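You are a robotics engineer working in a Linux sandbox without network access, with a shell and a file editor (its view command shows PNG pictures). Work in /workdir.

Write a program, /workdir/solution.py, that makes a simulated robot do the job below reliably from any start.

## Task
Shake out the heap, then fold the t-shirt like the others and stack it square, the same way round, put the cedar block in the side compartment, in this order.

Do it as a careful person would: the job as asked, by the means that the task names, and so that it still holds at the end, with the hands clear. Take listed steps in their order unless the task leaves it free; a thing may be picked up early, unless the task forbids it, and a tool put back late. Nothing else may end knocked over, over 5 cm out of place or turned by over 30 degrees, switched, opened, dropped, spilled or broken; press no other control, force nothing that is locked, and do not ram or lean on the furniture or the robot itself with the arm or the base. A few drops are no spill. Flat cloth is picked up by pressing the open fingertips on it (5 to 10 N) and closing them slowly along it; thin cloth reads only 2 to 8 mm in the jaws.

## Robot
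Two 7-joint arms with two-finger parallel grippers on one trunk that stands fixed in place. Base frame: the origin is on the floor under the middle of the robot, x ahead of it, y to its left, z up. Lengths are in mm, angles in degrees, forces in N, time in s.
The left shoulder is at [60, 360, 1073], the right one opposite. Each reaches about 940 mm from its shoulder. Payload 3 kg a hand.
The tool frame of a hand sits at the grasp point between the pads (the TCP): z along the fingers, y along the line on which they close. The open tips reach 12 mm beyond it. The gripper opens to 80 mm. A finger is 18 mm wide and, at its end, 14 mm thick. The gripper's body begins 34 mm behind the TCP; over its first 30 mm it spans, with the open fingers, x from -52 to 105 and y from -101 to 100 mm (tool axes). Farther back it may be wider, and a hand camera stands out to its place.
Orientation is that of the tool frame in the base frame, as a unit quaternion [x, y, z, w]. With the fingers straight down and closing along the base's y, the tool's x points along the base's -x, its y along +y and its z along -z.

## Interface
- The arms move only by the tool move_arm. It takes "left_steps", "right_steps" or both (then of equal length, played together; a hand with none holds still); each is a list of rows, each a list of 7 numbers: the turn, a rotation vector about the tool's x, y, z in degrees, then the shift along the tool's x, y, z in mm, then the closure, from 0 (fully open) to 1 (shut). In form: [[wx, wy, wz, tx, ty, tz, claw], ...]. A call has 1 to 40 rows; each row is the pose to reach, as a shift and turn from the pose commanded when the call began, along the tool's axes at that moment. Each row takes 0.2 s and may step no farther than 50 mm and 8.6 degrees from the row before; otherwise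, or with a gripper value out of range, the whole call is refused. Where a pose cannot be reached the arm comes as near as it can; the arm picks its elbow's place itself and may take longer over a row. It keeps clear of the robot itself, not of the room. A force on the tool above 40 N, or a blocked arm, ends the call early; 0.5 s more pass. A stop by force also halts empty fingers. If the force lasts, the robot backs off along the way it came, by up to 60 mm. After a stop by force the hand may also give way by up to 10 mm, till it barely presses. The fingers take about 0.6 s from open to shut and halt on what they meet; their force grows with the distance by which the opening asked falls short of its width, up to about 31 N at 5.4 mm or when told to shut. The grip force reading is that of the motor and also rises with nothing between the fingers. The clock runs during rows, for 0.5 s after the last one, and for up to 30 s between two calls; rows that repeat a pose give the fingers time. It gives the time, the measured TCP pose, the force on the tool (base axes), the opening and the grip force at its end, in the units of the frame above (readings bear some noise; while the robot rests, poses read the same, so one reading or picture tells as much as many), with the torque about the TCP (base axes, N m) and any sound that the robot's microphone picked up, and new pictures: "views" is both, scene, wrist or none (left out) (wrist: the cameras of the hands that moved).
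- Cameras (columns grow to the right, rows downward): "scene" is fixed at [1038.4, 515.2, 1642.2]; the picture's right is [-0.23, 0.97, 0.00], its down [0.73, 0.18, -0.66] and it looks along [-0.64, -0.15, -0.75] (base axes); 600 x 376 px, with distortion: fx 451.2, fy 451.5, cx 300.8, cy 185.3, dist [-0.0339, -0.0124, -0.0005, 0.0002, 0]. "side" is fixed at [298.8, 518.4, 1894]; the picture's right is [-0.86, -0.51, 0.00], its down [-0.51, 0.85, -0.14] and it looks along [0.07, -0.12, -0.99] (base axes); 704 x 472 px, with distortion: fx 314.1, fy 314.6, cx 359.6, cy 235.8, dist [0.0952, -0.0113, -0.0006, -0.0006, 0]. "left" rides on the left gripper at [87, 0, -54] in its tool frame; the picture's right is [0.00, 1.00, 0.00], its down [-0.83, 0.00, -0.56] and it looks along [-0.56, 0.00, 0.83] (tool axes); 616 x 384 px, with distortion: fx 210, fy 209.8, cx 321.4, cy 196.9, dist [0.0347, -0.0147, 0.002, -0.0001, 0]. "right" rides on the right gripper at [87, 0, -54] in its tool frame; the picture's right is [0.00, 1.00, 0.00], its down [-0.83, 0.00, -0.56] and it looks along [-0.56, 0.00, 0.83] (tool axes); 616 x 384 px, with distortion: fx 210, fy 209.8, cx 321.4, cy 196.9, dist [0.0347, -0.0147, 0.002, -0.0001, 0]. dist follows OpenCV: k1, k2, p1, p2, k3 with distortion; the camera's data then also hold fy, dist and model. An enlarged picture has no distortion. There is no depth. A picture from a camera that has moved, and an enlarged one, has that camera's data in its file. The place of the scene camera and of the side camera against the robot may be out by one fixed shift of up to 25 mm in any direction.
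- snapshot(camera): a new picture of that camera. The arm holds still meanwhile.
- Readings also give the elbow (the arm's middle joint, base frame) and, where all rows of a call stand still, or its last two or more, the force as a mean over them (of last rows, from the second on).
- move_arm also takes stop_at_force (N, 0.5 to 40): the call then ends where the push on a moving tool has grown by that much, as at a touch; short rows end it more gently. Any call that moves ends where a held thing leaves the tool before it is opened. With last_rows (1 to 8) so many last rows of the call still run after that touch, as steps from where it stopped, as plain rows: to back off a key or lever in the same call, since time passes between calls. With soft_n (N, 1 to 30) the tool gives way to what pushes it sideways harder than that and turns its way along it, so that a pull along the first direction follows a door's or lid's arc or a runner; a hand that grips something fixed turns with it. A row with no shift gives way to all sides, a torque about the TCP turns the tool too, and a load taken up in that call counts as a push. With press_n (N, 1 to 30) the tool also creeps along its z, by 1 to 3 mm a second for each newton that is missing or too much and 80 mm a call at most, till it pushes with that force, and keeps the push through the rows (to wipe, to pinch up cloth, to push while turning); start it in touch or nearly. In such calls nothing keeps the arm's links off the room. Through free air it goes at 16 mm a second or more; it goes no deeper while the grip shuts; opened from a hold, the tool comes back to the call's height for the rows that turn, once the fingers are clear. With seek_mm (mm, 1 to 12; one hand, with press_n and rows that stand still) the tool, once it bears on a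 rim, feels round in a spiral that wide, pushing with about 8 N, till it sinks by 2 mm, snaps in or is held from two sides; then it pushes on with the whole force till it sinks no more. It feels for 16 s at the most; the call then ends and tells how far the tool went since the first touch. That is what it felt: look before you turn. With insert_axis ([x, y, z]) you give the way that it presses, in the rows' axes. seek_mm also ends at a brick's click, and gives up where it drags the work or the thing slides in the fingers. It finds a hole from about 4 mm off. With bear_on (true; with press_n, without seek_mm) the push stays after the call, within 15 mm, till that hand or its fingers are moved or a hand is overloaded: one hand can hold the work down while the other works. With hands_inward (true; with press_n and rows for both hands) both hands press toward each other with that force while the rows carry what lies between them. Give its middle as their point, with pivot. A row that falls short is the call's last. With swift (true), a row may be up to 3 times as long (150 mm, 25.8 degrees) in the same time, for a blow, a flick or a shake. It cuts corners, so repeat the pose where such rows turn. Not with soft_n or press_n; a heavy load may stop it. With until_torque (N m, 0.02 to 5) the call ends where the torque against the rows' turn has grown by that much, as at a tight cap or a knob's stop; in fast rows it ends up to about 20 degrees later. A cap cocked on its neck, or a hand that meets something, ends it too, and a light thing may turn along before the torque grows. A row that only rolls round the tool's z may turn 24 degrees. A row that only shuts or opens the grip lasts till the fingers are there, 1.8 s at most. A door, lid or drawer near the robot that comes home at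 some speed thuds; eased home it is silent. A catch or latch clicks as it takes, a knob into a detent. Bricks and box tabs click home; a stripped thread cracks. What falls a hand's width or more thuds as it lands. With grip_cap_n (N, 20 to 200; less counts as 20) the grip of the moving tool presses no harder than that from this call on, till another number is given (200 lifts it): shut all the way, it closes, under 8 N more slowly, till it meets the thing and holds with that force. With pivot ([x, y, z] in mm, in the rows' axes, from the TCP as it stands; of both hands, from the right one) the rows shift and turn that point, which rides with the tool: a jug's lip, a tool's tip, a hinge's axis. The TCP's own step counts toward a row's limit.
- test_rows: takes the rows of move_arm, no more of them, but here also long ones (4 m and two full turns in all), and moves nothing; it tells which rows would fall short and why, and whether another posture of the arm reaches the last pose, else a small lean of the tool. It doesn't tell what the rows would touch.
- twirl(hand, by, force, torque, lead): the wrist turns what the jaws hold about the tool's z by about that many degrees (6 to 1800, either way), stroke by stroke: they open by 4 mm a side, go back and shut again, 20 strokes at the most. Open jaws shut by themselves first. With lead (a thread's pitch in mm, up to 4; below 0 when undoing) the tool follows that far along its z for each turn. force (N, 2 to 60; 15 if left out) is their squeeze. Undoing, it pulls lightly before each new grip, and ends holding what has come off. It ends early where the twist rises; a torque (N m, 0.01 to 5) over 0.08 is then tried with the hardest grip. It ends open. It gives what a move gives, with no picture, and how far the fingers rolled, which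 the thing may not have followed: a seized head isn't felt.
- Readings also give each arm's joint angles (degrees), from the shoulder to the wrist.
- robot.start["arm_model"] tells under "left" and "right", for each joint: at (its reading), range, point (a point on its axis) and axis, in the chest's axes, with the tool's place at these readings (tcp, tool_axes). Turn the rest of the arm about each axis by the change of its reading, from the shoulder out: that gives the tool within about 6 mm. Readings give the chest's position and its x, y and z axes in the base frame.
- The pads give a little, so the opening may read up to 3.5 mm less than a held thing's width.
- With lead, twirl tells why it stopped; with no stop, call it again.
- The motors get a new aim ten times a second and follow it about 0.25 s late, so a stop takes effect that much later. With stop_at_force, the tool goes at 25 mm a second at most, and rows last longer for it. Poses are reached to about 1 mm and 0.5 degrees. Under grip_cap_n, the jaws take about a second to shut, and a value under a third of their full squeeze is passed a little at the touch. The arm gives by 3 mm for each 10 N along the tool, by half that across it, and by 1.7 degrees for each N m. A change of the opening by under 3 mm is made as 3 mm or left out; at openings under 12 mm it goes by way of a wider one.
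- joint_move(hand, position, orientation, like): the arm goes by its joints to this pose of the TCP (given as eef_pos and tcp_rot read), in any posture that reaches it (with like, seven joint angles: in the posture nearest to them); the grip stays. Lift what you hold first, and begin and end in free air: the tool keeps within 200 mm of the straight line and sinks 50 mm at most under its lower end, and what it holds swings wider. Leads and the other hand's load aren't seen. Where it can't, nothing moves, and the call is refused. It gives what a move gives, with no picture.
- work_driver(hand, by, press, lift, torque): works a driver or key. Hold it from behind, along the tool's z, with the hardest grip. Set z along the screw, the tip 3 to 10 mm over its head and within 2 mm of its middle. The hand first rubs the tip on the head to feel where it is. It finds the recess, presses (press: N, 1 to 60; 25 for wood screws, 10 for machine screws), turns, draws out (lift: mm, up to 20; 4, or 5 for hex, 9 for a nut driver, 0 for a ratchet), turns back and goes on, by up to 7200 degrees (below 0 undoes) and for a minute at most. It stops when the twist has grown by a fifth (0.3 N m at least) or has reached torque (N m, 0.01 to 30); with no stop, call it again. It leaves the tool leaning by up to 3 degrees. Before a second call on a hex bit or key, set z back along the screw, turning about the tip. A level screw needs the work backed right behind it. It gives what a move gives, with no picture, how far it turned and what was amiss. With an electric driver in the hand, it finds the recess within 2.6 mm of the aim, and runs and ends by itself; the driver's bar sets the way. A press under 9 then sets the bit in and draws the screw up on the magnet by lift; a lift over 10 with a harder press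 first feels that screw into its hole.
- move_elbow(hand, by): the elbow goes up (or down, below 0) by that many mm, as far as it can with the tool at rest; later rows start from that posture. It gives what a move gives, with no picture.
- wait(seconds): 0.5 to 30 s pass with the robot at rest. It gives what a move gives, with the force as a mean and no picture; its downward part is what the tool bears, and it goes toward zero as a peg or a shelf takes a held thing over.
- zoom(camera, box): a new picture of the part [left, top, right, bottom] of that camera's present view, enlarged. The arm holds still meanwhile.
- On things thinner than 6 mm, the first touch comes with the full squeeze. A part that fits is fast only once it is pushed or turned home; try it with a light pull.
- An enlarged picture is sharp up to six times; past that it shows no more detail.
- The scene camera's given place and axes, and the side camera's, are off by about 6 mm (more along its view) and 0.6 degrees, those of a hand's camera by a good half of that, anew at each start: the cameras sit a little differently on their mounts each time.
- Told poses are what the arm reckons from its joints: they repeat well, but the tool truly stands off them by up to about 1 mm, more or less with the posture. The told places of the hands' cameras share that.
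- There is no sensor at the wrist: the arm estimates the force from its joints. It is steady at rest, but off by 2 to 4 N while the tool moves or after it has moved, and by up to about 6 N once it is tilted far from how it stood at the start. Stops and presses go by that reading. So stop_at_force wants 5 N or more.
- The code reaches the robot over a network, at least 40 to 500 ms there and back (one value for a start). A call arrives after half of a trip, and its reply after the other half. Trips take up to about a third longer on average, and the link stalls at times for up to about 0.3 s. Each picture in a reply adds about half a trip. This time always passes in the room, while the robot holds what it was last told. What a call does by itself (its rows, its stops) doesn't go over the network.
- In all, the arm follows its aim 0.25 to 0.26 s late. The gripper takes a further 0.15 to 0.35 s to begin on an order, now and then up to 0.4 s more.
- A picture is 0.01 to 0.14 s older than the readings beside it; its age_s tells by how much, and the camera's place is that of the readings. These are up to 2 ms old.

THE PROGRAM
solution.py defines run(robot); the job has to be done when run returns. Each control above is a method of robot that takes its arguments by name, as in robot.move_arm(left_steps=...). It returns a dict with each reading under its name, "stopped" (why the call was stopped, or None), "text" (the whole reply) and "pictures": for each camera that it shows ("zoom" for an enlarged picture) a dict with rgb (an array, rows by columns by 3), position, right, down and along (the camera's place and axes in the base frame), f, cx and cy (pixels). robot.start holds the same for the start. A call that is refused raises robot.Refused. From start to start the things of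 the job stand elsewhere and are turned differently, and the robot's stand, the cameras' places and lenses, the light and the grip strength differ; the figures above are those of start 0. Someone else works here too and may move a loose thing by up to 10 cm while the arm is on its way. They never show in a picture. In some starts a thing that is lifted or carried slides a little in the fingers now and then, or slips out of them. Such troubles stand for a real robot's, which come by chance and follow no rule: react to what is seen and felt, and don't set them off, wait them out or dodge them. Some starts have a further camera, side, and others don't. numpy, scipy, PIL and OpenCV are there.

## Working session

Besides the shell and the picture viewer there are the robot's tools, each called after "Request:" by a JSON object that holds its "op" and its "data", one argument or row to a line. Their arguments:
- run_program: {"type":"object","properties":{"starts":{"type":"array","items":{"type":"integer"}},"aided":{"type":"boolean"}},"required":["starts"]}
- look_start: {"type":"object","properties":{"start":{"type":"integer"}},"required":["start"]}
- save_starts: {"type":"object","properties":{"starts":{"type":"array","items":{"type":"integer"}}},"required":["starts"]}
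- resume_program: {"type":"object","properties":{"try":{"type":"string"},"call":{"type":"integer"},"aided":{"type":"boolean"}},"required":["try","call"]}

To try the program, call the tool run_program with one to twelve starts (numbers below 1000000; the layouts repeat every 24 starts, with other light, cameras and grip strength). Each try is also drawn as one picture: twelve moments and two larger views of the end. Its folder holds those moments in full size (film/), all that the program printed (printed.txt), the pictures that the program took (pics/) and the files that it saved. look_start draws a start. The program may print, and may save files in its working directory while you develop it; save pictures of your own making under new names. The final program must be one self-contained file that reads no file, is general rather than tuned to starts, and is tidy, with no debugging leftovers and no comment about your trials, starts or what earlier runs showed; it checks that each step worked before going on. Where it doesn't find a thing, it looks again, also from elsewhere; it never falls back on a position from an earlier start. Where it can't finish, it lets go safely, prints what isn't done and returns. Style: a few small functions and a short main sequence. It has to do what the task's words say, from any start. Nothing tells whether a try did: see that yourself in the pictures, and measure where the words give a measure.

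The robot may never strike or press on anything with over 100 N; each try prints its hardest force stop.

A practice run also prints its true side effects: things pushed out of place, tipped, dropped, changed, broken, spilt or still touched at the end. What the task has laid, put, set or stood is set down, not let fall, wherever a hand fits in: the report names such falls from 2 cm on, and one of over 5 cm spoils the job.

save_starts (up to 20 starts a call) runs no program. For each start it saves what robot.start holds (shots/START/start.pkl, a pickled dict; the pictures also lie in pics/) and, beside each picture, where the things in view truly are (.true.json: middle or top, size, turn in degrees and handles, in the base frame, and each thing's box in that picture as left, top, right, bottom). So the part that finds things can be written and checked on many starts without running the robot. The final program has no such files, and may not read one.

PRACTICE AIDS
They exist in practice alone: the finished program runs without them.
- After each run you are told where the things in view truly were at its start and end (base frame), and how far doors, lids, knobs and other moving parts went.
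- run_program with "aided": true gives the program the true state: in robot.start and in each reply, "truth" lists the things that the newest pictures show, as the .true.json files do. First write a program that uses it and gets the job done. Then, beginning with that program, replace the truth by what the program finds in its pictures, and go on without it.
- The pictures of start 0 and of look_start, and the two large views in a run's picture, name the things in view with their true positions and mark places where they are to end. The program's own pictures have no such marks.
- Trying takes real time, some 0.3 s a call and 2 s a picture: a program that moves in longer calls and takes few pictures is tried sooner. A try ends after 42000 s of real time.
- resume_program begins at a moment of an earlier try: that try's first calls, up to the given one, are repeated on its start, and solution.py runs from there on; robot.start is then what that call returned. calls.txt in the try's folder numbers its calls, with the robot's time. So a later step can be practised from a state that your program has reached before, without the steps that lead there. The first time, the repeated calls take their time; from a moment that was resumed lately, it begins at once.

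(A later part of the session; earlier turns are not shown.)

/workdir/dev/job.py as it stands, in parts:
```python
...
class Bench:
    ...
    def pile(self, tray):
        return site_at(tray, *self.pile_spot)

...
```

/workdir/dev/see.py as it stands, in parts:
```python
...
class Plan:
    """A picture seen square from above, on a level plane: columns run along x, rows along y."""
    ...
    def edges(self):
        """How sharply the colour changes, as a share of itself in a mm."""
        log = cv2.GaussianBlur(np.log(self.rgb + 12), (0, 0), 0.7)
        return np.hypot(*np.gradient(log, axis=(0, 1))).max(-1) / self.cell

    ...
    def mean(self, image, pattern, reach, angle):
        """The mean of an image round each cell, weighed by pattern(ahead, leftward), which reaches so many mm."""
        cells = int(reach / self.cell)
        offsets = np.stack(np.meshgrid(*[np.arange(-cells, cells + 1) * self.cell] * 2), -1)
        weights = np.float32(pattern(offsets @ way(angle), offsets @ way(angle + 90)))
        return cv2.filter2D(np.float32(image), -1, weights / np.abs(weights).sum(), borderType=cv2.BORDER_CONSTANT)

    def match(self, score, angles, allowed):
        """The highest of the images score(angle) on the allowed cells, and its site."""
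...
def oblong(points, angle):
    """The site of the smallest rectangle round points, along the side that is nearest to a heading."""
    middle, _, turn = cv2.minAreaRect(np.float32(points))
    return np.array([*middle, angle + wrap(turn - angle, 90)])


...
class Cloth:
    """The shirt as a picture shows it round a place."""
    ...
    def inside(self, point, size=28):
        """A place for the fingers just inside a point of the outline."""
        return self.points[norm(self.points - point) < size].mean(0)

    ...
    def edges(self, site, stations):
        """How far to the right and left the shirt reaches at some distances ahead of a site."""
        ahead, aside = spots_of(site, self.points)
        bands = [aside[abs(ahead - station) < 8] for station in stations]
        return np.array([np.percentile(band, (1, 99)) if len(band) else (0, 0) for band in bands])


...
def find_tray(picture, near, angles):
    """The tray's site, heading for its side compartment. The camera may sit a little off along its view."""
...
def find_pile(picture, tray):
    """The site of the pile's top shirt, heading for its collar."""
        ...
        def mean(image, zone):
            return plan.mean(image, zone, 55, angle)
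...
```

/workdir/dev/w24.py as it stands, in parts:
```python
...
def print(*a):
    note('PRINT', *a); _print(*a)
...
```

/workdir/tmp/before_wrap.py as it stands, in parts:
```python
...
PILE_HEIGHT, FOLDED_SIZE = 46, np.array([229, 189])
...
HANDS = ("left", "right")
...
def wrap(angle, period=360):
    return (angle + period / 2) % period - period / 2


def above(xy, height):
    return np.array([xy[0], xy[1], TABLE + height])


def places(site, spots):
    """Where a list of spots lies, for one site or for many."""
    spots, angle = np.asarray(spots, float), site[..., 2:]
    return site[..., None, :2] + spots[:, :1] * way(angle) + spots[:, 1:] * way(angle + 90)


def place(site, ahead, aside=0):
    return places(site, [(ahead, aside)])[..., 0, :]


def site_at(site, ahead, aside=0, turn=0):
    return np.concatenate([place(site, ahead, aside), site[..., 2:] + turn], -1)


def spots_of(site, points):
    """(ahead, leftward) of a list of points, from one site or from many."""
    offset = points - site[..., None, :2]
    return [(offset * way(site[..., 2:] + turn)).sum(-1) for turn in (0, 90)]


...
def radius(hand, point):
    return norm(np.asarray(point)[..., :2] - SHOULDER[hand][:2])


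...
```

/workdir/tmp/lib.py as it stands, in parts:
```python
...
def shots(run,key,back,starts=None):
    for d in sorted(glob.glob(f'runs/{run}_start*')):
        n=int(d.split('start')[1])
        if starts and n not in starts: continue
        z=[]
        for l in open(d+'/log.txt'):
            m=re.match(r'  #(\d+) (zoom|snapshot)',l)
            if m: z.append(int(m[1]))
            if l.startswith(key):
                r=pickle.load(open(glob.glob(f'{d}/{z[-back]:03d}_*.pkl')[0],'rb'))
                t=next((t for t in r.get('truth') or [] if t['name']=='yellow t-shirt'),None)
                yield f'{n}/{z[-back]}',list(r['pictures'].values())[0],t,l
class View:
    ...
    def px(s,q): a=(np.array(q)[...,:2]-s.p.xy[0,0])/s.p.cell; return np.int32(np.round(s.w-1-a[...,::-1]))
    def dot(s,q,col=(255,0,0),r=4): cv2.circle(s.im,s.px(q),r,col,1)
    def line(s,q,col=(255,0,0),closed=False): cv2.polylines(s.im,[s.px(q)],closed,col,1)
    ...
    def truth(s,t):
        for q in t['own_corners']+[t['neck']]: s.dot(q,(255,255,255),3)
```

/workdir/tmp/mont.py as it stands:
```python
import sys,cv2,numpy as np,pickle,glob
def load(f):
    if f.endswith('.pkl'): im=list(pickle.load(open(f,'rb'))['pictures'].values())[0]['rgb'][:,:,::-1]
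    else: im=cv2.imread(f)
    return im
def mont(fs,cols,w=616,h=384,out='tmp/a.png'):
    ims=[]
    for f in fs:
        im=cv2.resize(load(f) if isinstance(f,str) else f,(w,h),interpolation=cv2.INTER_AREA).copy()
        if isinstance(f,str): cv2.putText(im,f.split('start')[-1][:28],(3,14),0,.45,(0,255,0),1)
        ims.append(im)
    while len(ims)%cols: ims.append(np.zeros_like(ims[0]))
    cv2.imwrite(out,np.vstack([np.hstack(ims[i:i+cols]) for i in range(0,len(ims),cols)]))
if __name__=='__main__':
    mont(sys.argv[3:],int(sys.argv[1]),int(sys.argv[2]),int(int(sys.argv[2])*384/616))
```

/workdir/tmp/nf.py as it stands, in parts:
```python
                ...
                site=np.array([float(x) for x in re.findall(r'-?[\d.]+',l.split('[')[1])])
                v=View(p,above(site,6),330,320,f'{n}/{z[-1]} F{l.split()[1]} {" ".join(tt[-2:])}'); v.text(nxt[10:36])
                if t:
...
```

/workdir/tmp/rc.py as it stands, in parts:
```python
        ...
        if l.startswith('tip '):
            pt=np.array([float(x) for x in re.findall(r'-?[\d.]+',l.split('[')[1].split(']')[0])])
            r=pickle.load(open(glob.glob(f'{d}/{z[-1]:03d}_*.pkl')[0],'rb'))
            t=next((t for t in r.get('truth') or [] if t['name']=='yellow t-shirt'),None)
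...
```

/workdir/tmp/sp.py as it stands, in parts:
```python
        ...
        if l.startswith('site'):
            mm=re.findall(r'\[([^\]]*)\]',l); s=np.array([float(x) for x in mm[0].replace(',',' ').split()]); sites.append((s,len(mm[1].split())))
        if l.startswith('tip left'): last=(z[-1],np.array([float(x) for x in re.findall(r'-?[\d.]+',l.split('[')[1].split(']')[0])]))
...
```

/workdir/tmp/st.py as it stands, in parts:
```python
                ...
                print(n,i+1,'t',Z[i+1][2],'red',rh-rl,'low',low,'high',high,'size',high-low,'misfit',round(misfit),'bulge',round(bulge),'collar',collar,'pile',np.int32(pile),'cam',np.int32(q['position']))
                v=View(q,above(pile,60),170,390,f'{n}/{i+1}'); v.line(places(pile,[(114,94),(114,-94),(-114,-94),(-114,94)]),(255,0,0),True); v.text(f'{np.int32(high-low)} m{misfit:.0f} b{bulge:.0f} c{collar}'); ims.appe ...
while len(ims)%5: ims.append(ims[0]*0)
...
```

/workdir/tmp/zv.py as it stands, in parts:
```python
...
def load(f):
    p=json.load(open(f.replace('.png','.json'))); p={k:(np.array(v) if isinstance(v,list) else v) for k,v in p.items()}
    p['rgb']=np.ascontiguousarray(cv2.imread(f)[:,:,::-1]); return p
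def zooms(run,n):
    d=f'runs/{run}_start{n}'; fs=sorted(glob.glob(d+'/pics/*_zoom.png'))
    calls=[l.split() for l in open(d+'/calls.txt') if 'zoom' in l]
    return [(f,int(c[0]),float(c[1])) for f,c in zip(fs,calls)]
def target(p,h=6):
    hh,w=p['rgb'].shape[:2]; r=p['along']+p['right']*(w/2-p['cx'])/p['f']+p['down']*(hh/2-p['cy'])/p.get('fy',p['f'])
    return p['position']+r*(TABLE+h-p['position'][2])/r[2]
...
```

View /workdir/tmp/a.png

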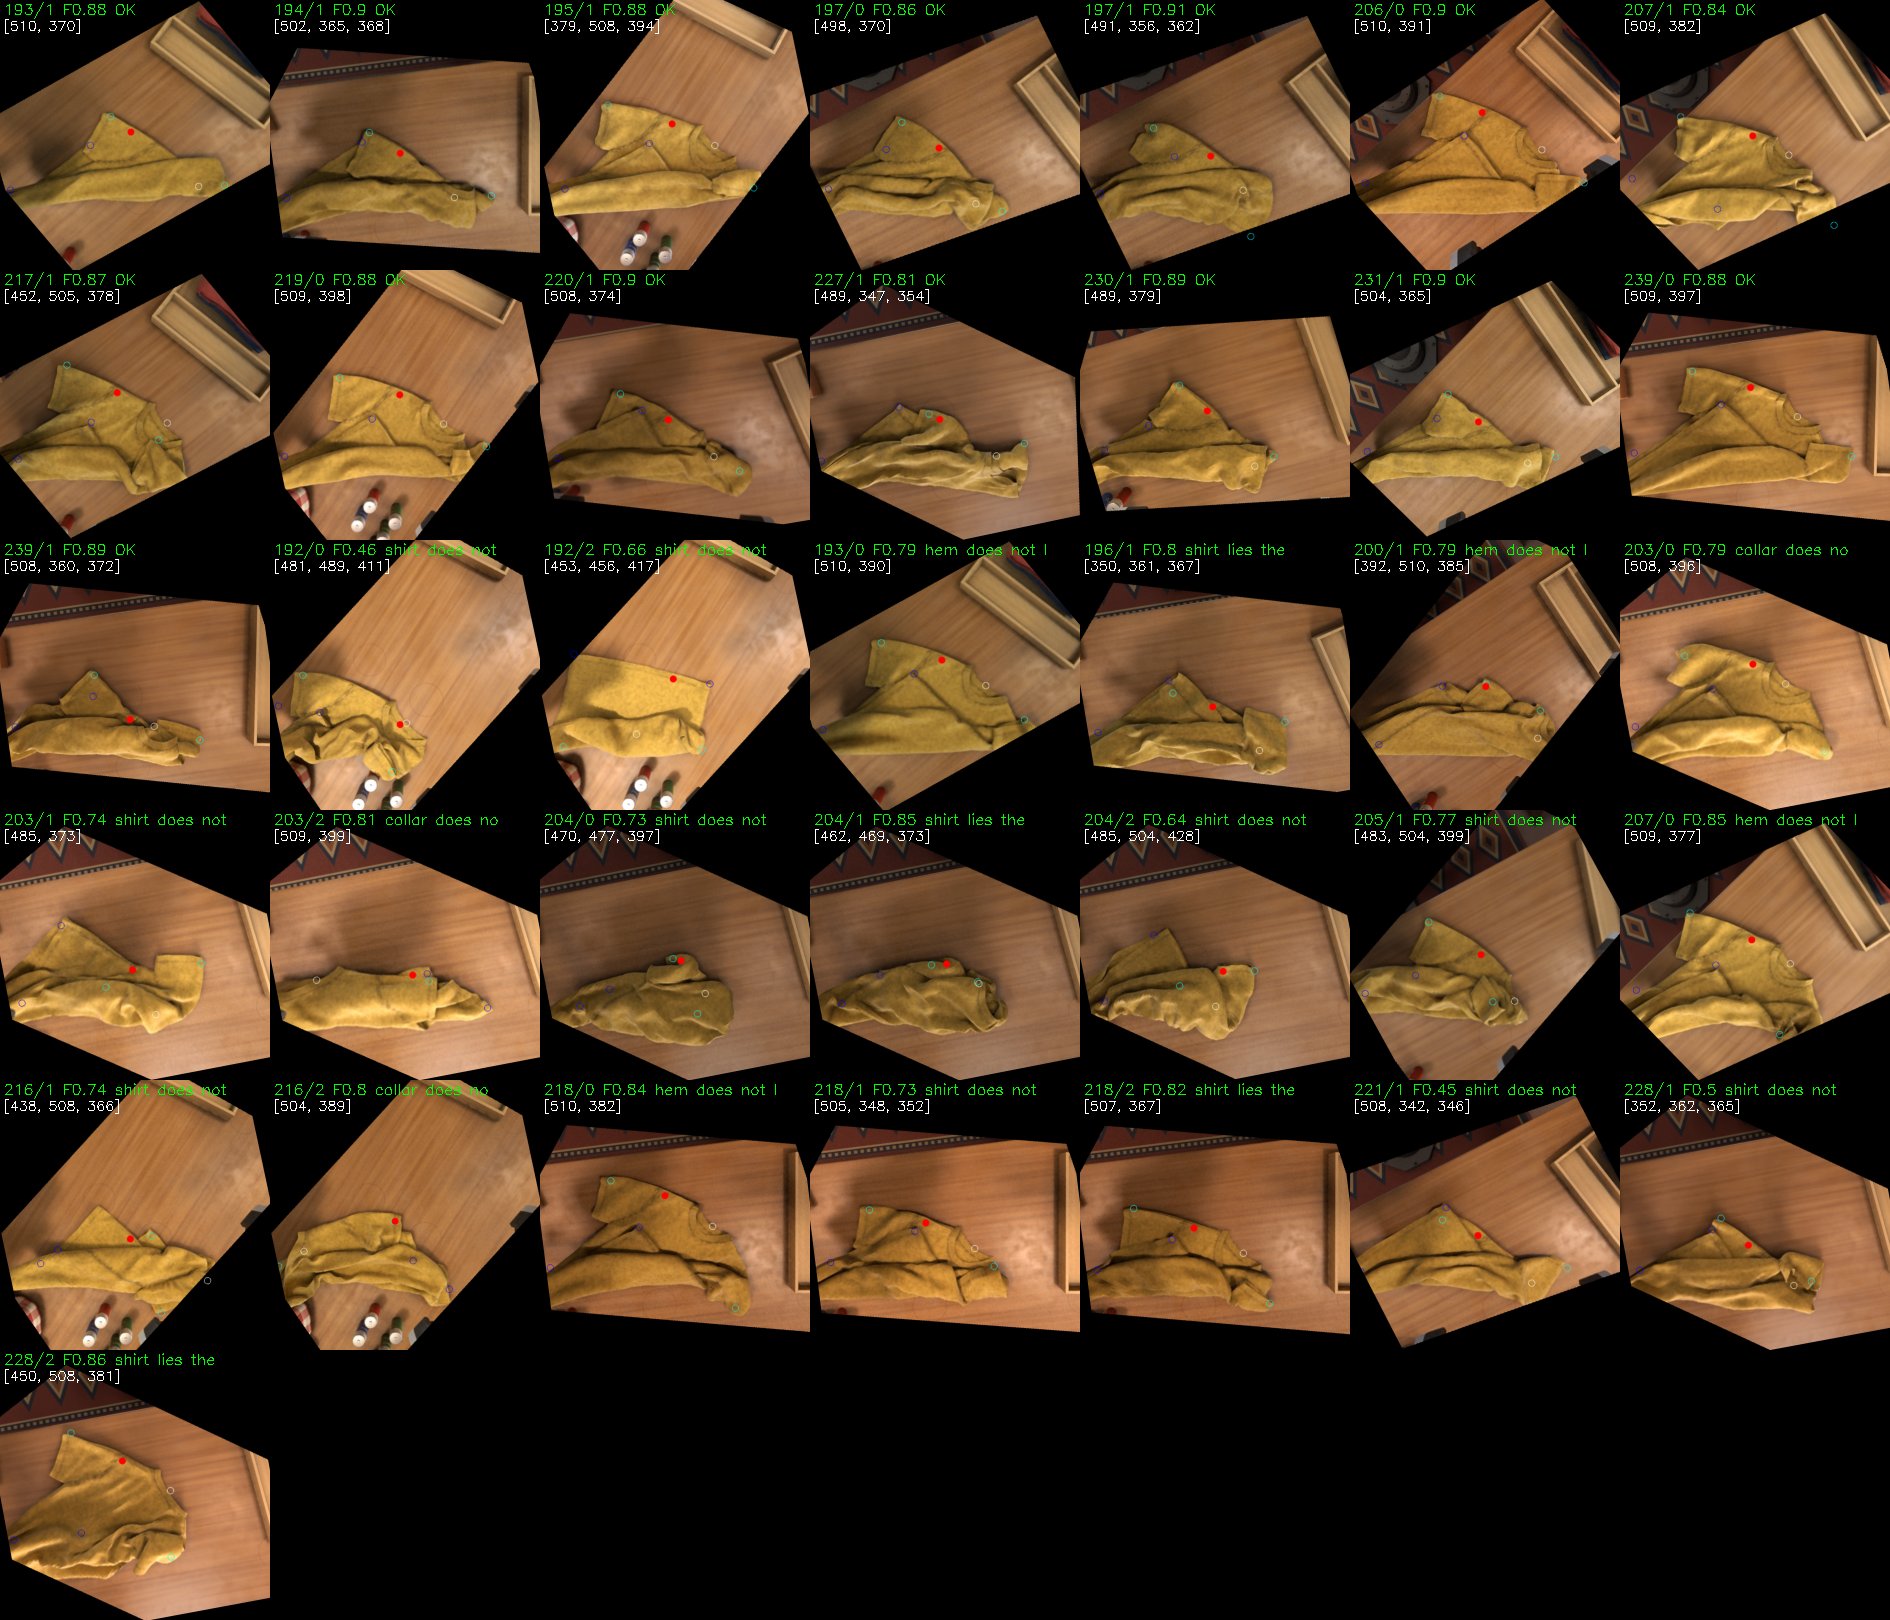

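```bash
cd /workdir/tmp && cat > st2.py <<'E'
from zv import *
ims=[]
for n in range(240,252):
    Z=zooms('026',n); P=[load(f) for f,c,t in Z]
    for i in range(8,len(Z)-1):
        p=P[i]; cen=target(p,22)
        pl=Plan(p,above(cen,40),120,3)
        if pl.red.mean()>0.4:
            q=P[i+1]; pl2=Plan(q,above(target(q,60),60),100,3)
            if pl2.yellow.mean()>0.5:
                tray=find_tray(p,cen,range(0,360,3)); pile=find_pile(p,tray)
                level=60; cloth=Cloth(q,above(pile,level),260)
                low, high = np.percentile(spots_of(pile, cloth.points), (0, 100), 1)
                misfit = np.abs([high - low - FOLDED_SIZE, high - FOLDED_SIZE / 2, low + FOLDED_SIZE / 2]).max()
                med=np.median(cloth.edges(pile, range(-90, 91, 15)), 0)
                b=abs(med - (low[1], high[1]))
                own=oblong(cloth.points,pile[2]); l2,h2=np.percentile(spots_of(own, cloth.points), (0, 100), 1)
                b2=abs(np.median(cloth.edges(own, range(-90, 91, 15)), 0)-(l2[1],h2[1]))
                r=site_at(pile,0,turn=90); l3,h3=np.percentile(spots_of(r, cloth.points), (0, 100), 1)
                b3=abs(np.median(cloth.edges(r, range(-75, 76, 15)), 0)-(l3[1],h3[1]))
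                pl_,ph_=np.percentile(spots_of(pile, cloth.points), (2, 98), 1)
                print(n,i+1,'size',high-low,'m',round(misfit),'bulge',b,'own',round(wrap(own[2]-pile[2]),1),b2,'ends',b3,'beyond pile',np.int32(-FOLDED_SIZE/2-low),np.int32(high-FOLDED_SIZE/2),'p2',np.int32(pl_-low),np.int32(high-ph_))
                if n in (244,246,240,249):
                    v=View(q,above(pile,60),170,460,f'{n}/{i+1}'); v.line(places(pile,[(114,94),(114,-94),(-114,-94),(-114,94)]),(255,0,0),True); ims.append(cv2.resize(v.im,(460,460)))
                    if n in (244,246):
                        k=next(k for k in range(i,0,-1) if Plan(P[k],above(target(P[k],12),12),60,3).yellow.mean()>0.8)
                        v=View(P[k],above(target(P[k],12),12),260,460,f'{n}/{k} strip'); ims.append(cv2.resize(v.im,(460,460)))
while len(ims)%4: ims.append(ims[0]*0)
cv2.imwrite('tmp/a.png',np.vstack([np.hstack(ims[i:i+4]) for i in range(0,len(ims),4)]))
E
python3 st2.py | tail -20
```

```text
240 12 size [244.6 197.3] m 16 bulge [ 8.8 12.3] own -9.2 [ 4.6 12.5] ends [23.9 16. ] beyond pile [ 5 11] [10 -3] p2 [15 10] [17 12]
241 11 size [233.7 195.3] m 9 bulge [7.  8.3] own 4.8 [4.5 4.3] ends [25.1  4.1] beyond pile [-4  0] [9 6] p2 [6 9] [22 10]
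242 11 size [219.7 183.2] m 18 bulge [ 5.3 11. ] own 0.3 [ 5. 11.] ends [14.7 11.8] beyond pile [ -4 -17] [-4 11] p2 [12  6] [12 11]
243 11 size [225.1 208. ] m 19 bulge [13.7 12.5] own -3.6 [ 9.7 17.6] ends [12.5 10.6] beyond pile [ 3 10] [-7  8] p2 [11 13] [13 12]
244 11 size [214.3 204.8] m 16 bulge [ 9.8 18.1] own -2.2 [ 6.1 17.9] ends [14.7  5.3] beyond pile [-9  0] [-5 16] p2 [8 9] [15 13]
245 11 size [239.  186.3] m 10 bulge [ 5.  10.3] own -1.0 [ 5.  11.1] ends [ 9.6 10.8] beyond pile [4 1] [ 5 -4] p2 [12  7] [12 10]
246 12 size [216.1 225.4] m 36 bulge [14.3 12. ] own -0.3 [13.6 11.7] ends [13.   5.8] beyond pile [-8 33] [-4  3] p2 [ 9 13] [12 11]
246 31 size [221.4 192.5] m 8 bulge [ 5.4 14.1] own 3.9 [ 5.4 12.4] ends [22.8  6. ] beyond pile [-6 -1] [-1  5] p2 [8 8] [19 11]
247 11 size [223.9 191.5] m 5 bulge [ 8.2 12.6] own -3.7 [ 5.4 13. ] ends [12.5  8.7] beyond pile [-1  0] [-3  1] p2 [10  8] [13 11]
249 11 size [238.2 199.4] m 10 bulge [10.  15.9] own -4.3 [ 6.3 19.5] ends [14.1 13.1] beyond pile [8 2] [0 8] p2 [13 11] [12 11]
250 11 size [228.4 177. ] m 12 bulge [14.8  7.7] own -6.2 [ 4.7 14.4] ends [11.8  7.8] beyond pile [ 0 -2] [-1 -9] p2 [10 13] [13  8]
251 11 size [226.5 172.1] m 19 bulge [4.6 6.3] own -0.6 [3.9 6.2] ends [17.4  8.4] beyond pile [ -6 -18] [4 2] p2 [9 6] [14  7]
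```

View /workdir/tmp/a.png

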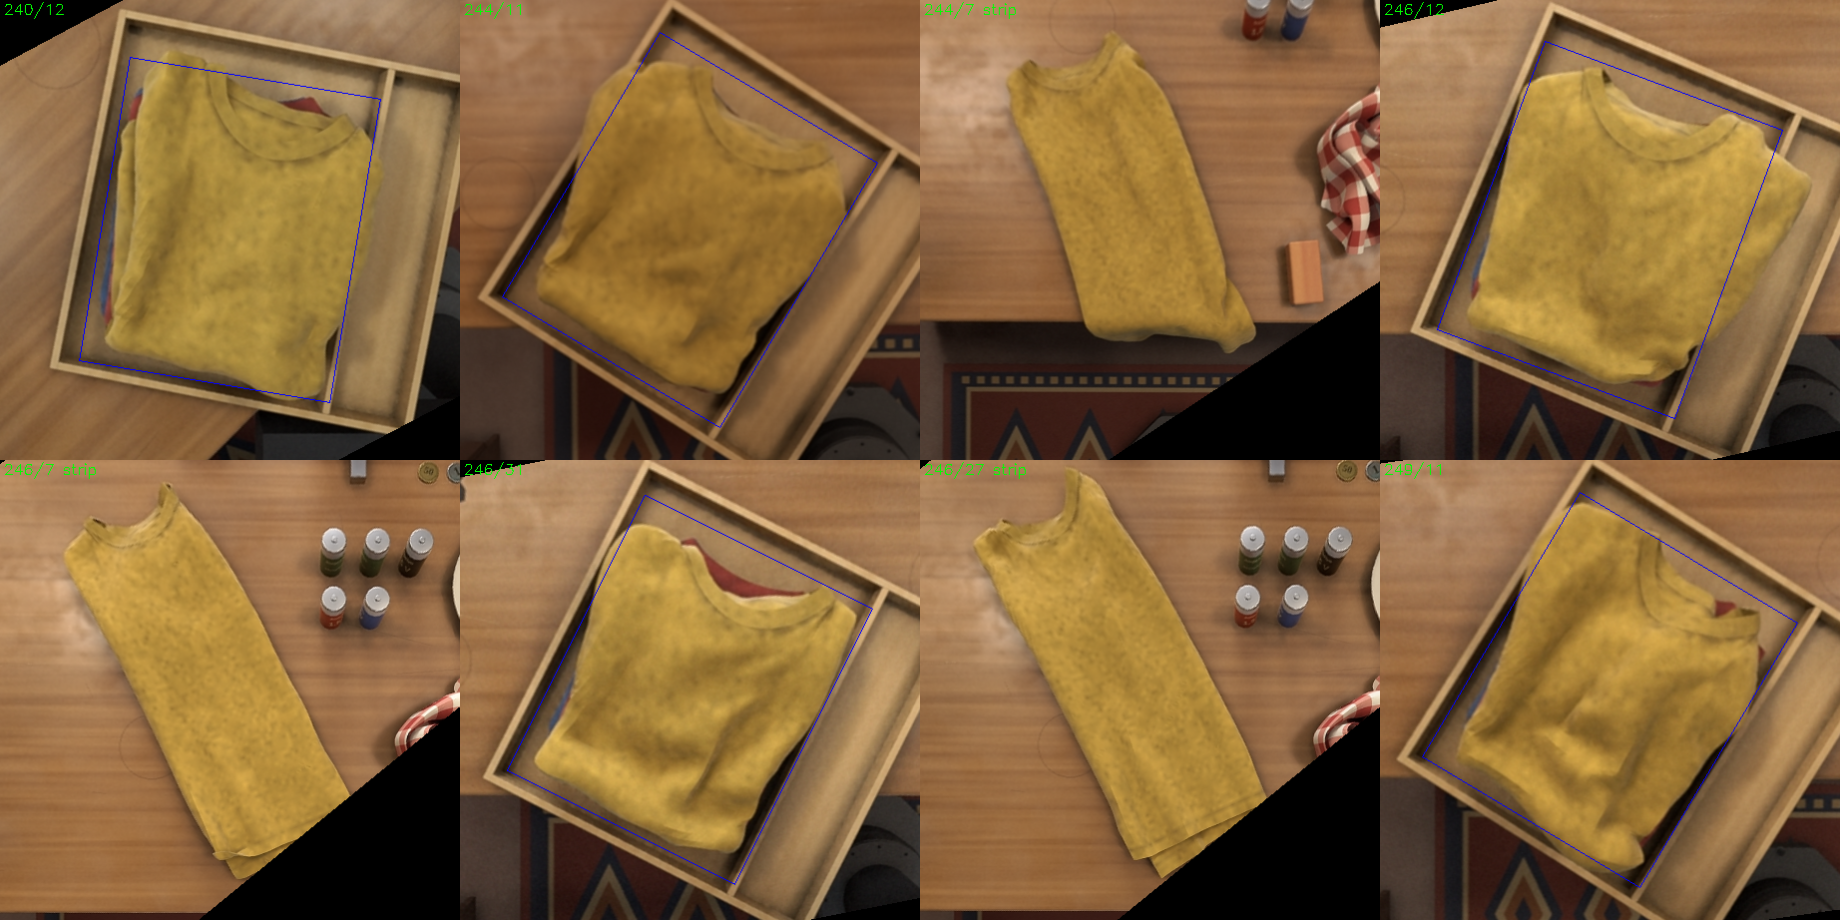

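```bash
cd /workdir/tmp && cat > gb.py <<'E'
from lib import *
ims=[]; W=300
def pick(cloth,site,lane):
    ahead, aside = spots_of(site, cloth.outline)
    hind=np.maximum(np.minimum(*(radius(h,cloth.outline) for h in HANDS))-812,0)
    edge = cloth.outline[np.argmax(ahead - 2 * np.maximum(abs(aside) - lane, 0) - 3 * hind)]
    return cloth.inside(edge,32)
for run in ('019','023','024'):
  for d in sorted(glob.glob(f'runs/{run}_start*')):
    n=int(d.split('start')[1]); z=[]; lay=None
    L=open(d+'/log.txt').read().split('\n')
    for i,l in enumerate(L):
        m=re.match(r'  #(\d+) (zoom|snapshot)',l)
        if m: z.append(int(m[1]))
        if l.startswith('site'):
            mm=re.findall(r'\[([^\]]*)\]',l); lay=np.array([float(x) for x in mm[0].replace(',',' ').split()])
        if l.startswith('flat') and float(l.split()[1])<0.77:
                r=pickle.load(open(glob.glob(f'{d}/{z[-1]:03d}_*.pkl')[0],'rb'))
                t=next((t for t in r.get('truth') or [] if t['name']=='yellow t-shirt'),None)
                p=list(r['pictures'].values())[0]
                site=np.array([float(x) for x in re.findall(r'-?[\d.]+',l.split('[')[1])])
                c=place(lay,170)
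                v=View(p,above(c,6),330,2*W,'')
                cloth=Cloth(p,above(c,6),400)
                cv2.circle(v.im,v.px(pick(cloth,site_at(site,165,-145),8)),9,(0,0,255),-1)
                cv2.circle(v.im,v.px(pick(cloth,site_at(lay,60,-110,200),8)),9,(255,0,0),-1)
                cv2.circle(v.im,v.px(pick(cloth,site_at(lay,60,-110,200),200)),7,(0,200,0),-1)
                if t:
                    for k,q in enumerate(t['own_corners']): v.dot(q,[(255,0,255),(255,0,255),(255,255,0),(255,255,0)][k],7)
                    v.dot(t['neck'],(255,255,255),7)
                M=cv2.getRotationMatrix2D((v.w/2,v.w/2),180-lay[2],1)
                im=cv2.resize(cv2.warpAffine(v.im,M,(v.w,v.w)),(W,W),interpolation=cv2.INTER_AREA)
                cv2.putText(im,f'{n}/{z[-1]} F{l.split()[1]}',(3,14),0,.5,(0,255,0),1)
                ims.append(im)
cols=6; print(len(ims))
while len(ims)%cols: ims.append(ims[0]*0)
cv2.imwrite('tmp/a.png',np.vstack([np.hstack(ims[i:i+cols]) for i in range(0,len(ims),cols)]))
E
python3 gb.py | tail
```

```text
24
```

View /workdir/tmp/a.png

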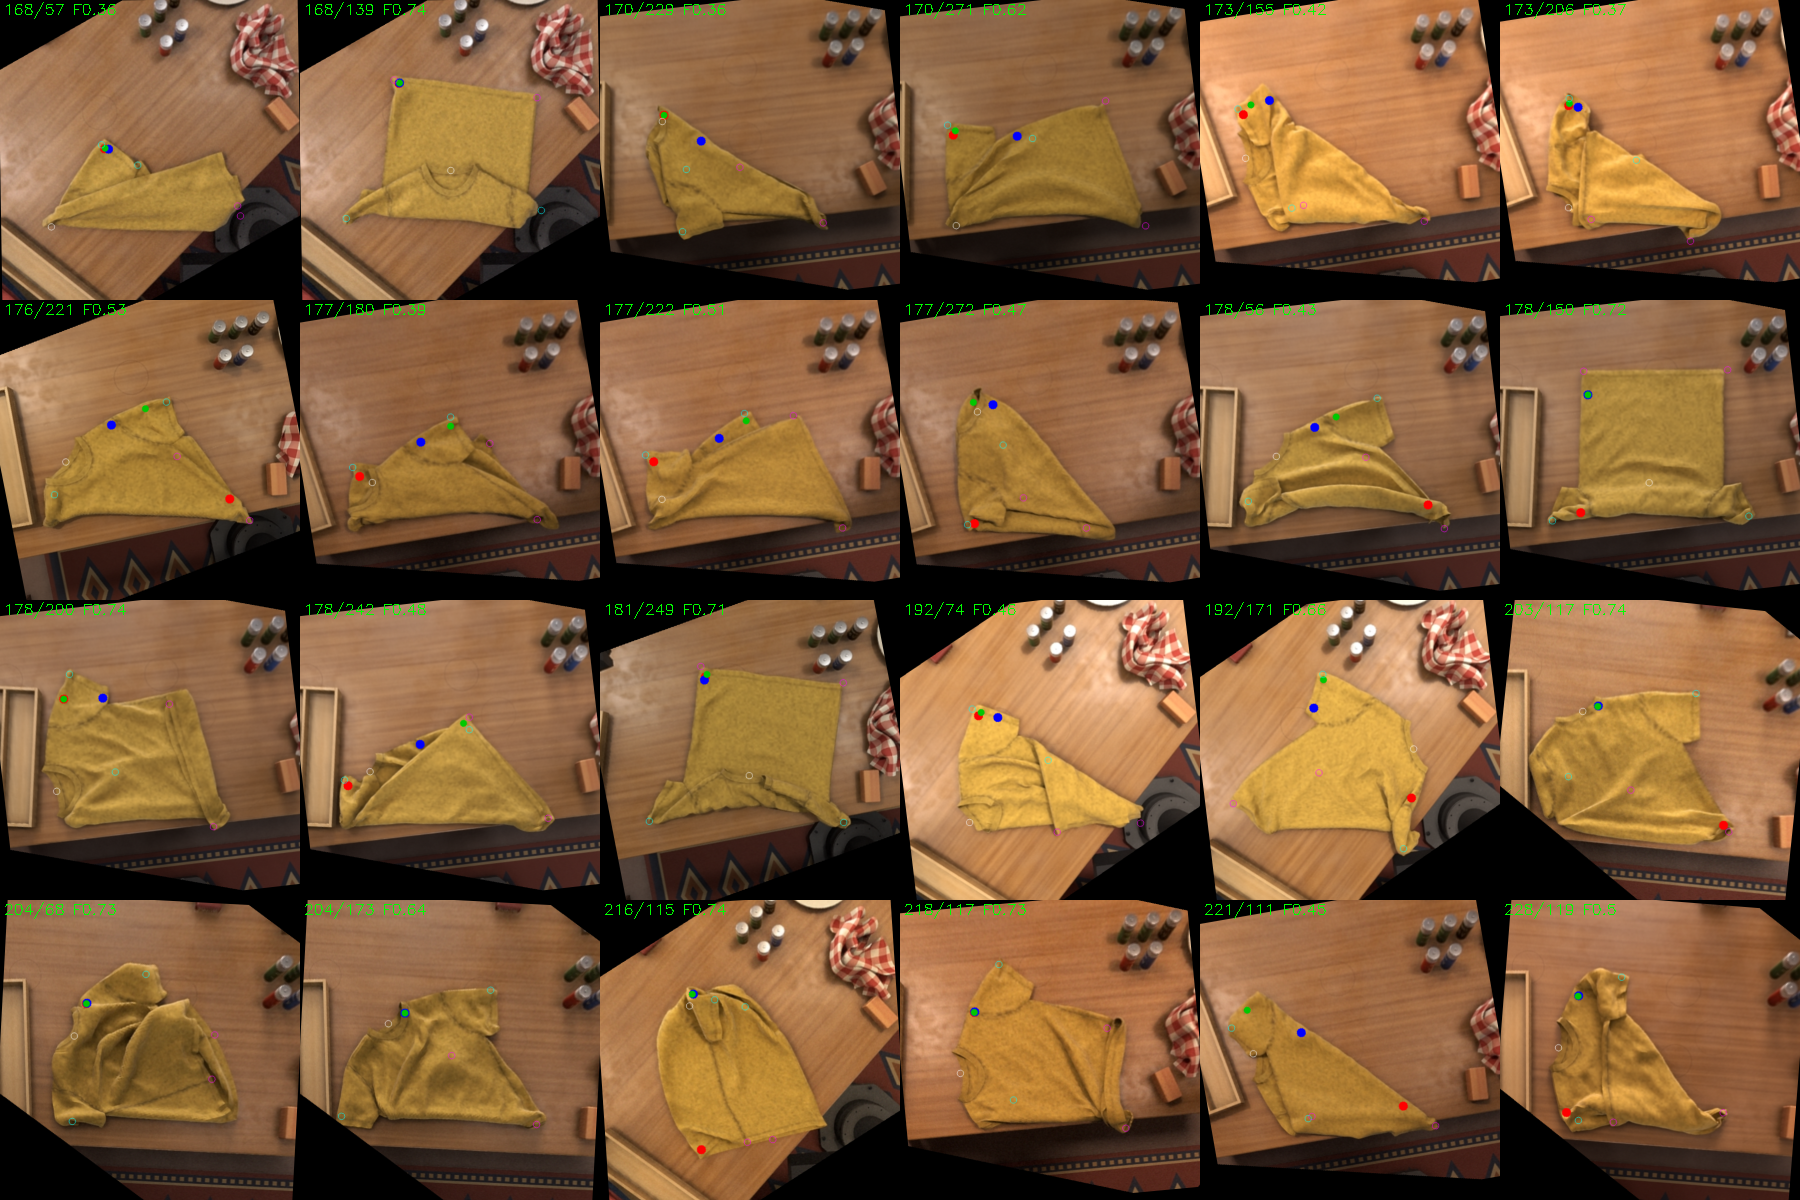

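```bash
cd /workdir/tmp && sed -i 's/site_at(lay,60,-110,200),8)/site_at(lay,90,-115,230),8)/; s/site_at(lay,60,-110,200),200)/site_at(lay,90,-110,215),40)/' gb.py && python3 gb.py | tail
```

```text
24
```

View /workdir/tmp/a.png

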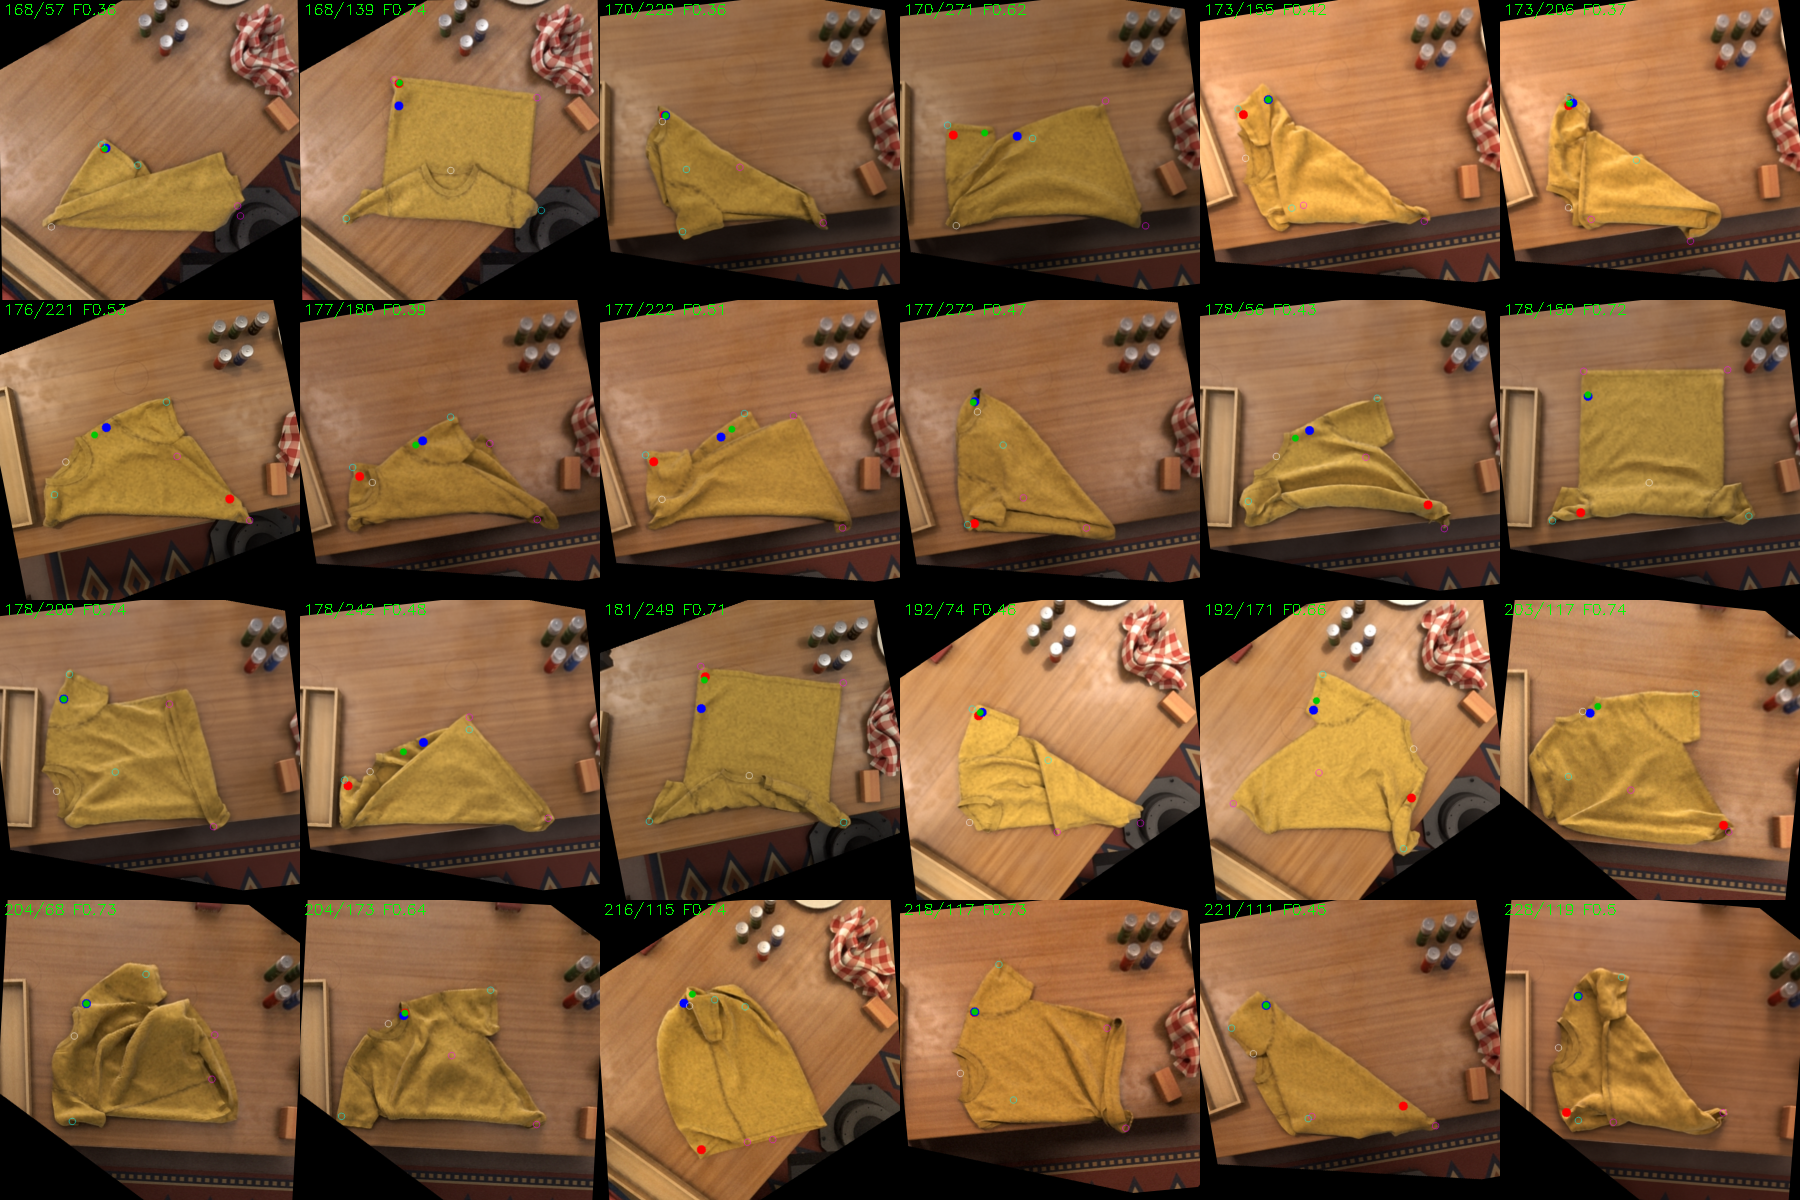

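```bash
cd /workdir/tmp && python3 - <<'E' | tail
from zv import *
Z=zooms('026',244); print(len(Z),[(i,int(t)) for i,(f,c,t) in enumerate(Z)])
E
python3 zv.py 026 244 6 310 "range(12,36)" | tail
```

```text
37 [(0, 12), (1, 32), (2, 61), (3, 89), (4, 116), (5, 161), (6, 162), (7, 209), (8, 212), (9, 218), (10, 237), (11, 286), (12, 287), (13, 304), (14, 307), (15, 338), (16, 365), (17, 409), (18, 458), (19, 485), (20, 535), (21, 562), (22, 591), (23, 629), (24, 630), (25, 688), (26, 740), (27, 769), (28, 814), (29, 861), (30, 890), (31, 924), (32, 960), (33, 963), (34, 971), (35, 976), (36, 995)]
```

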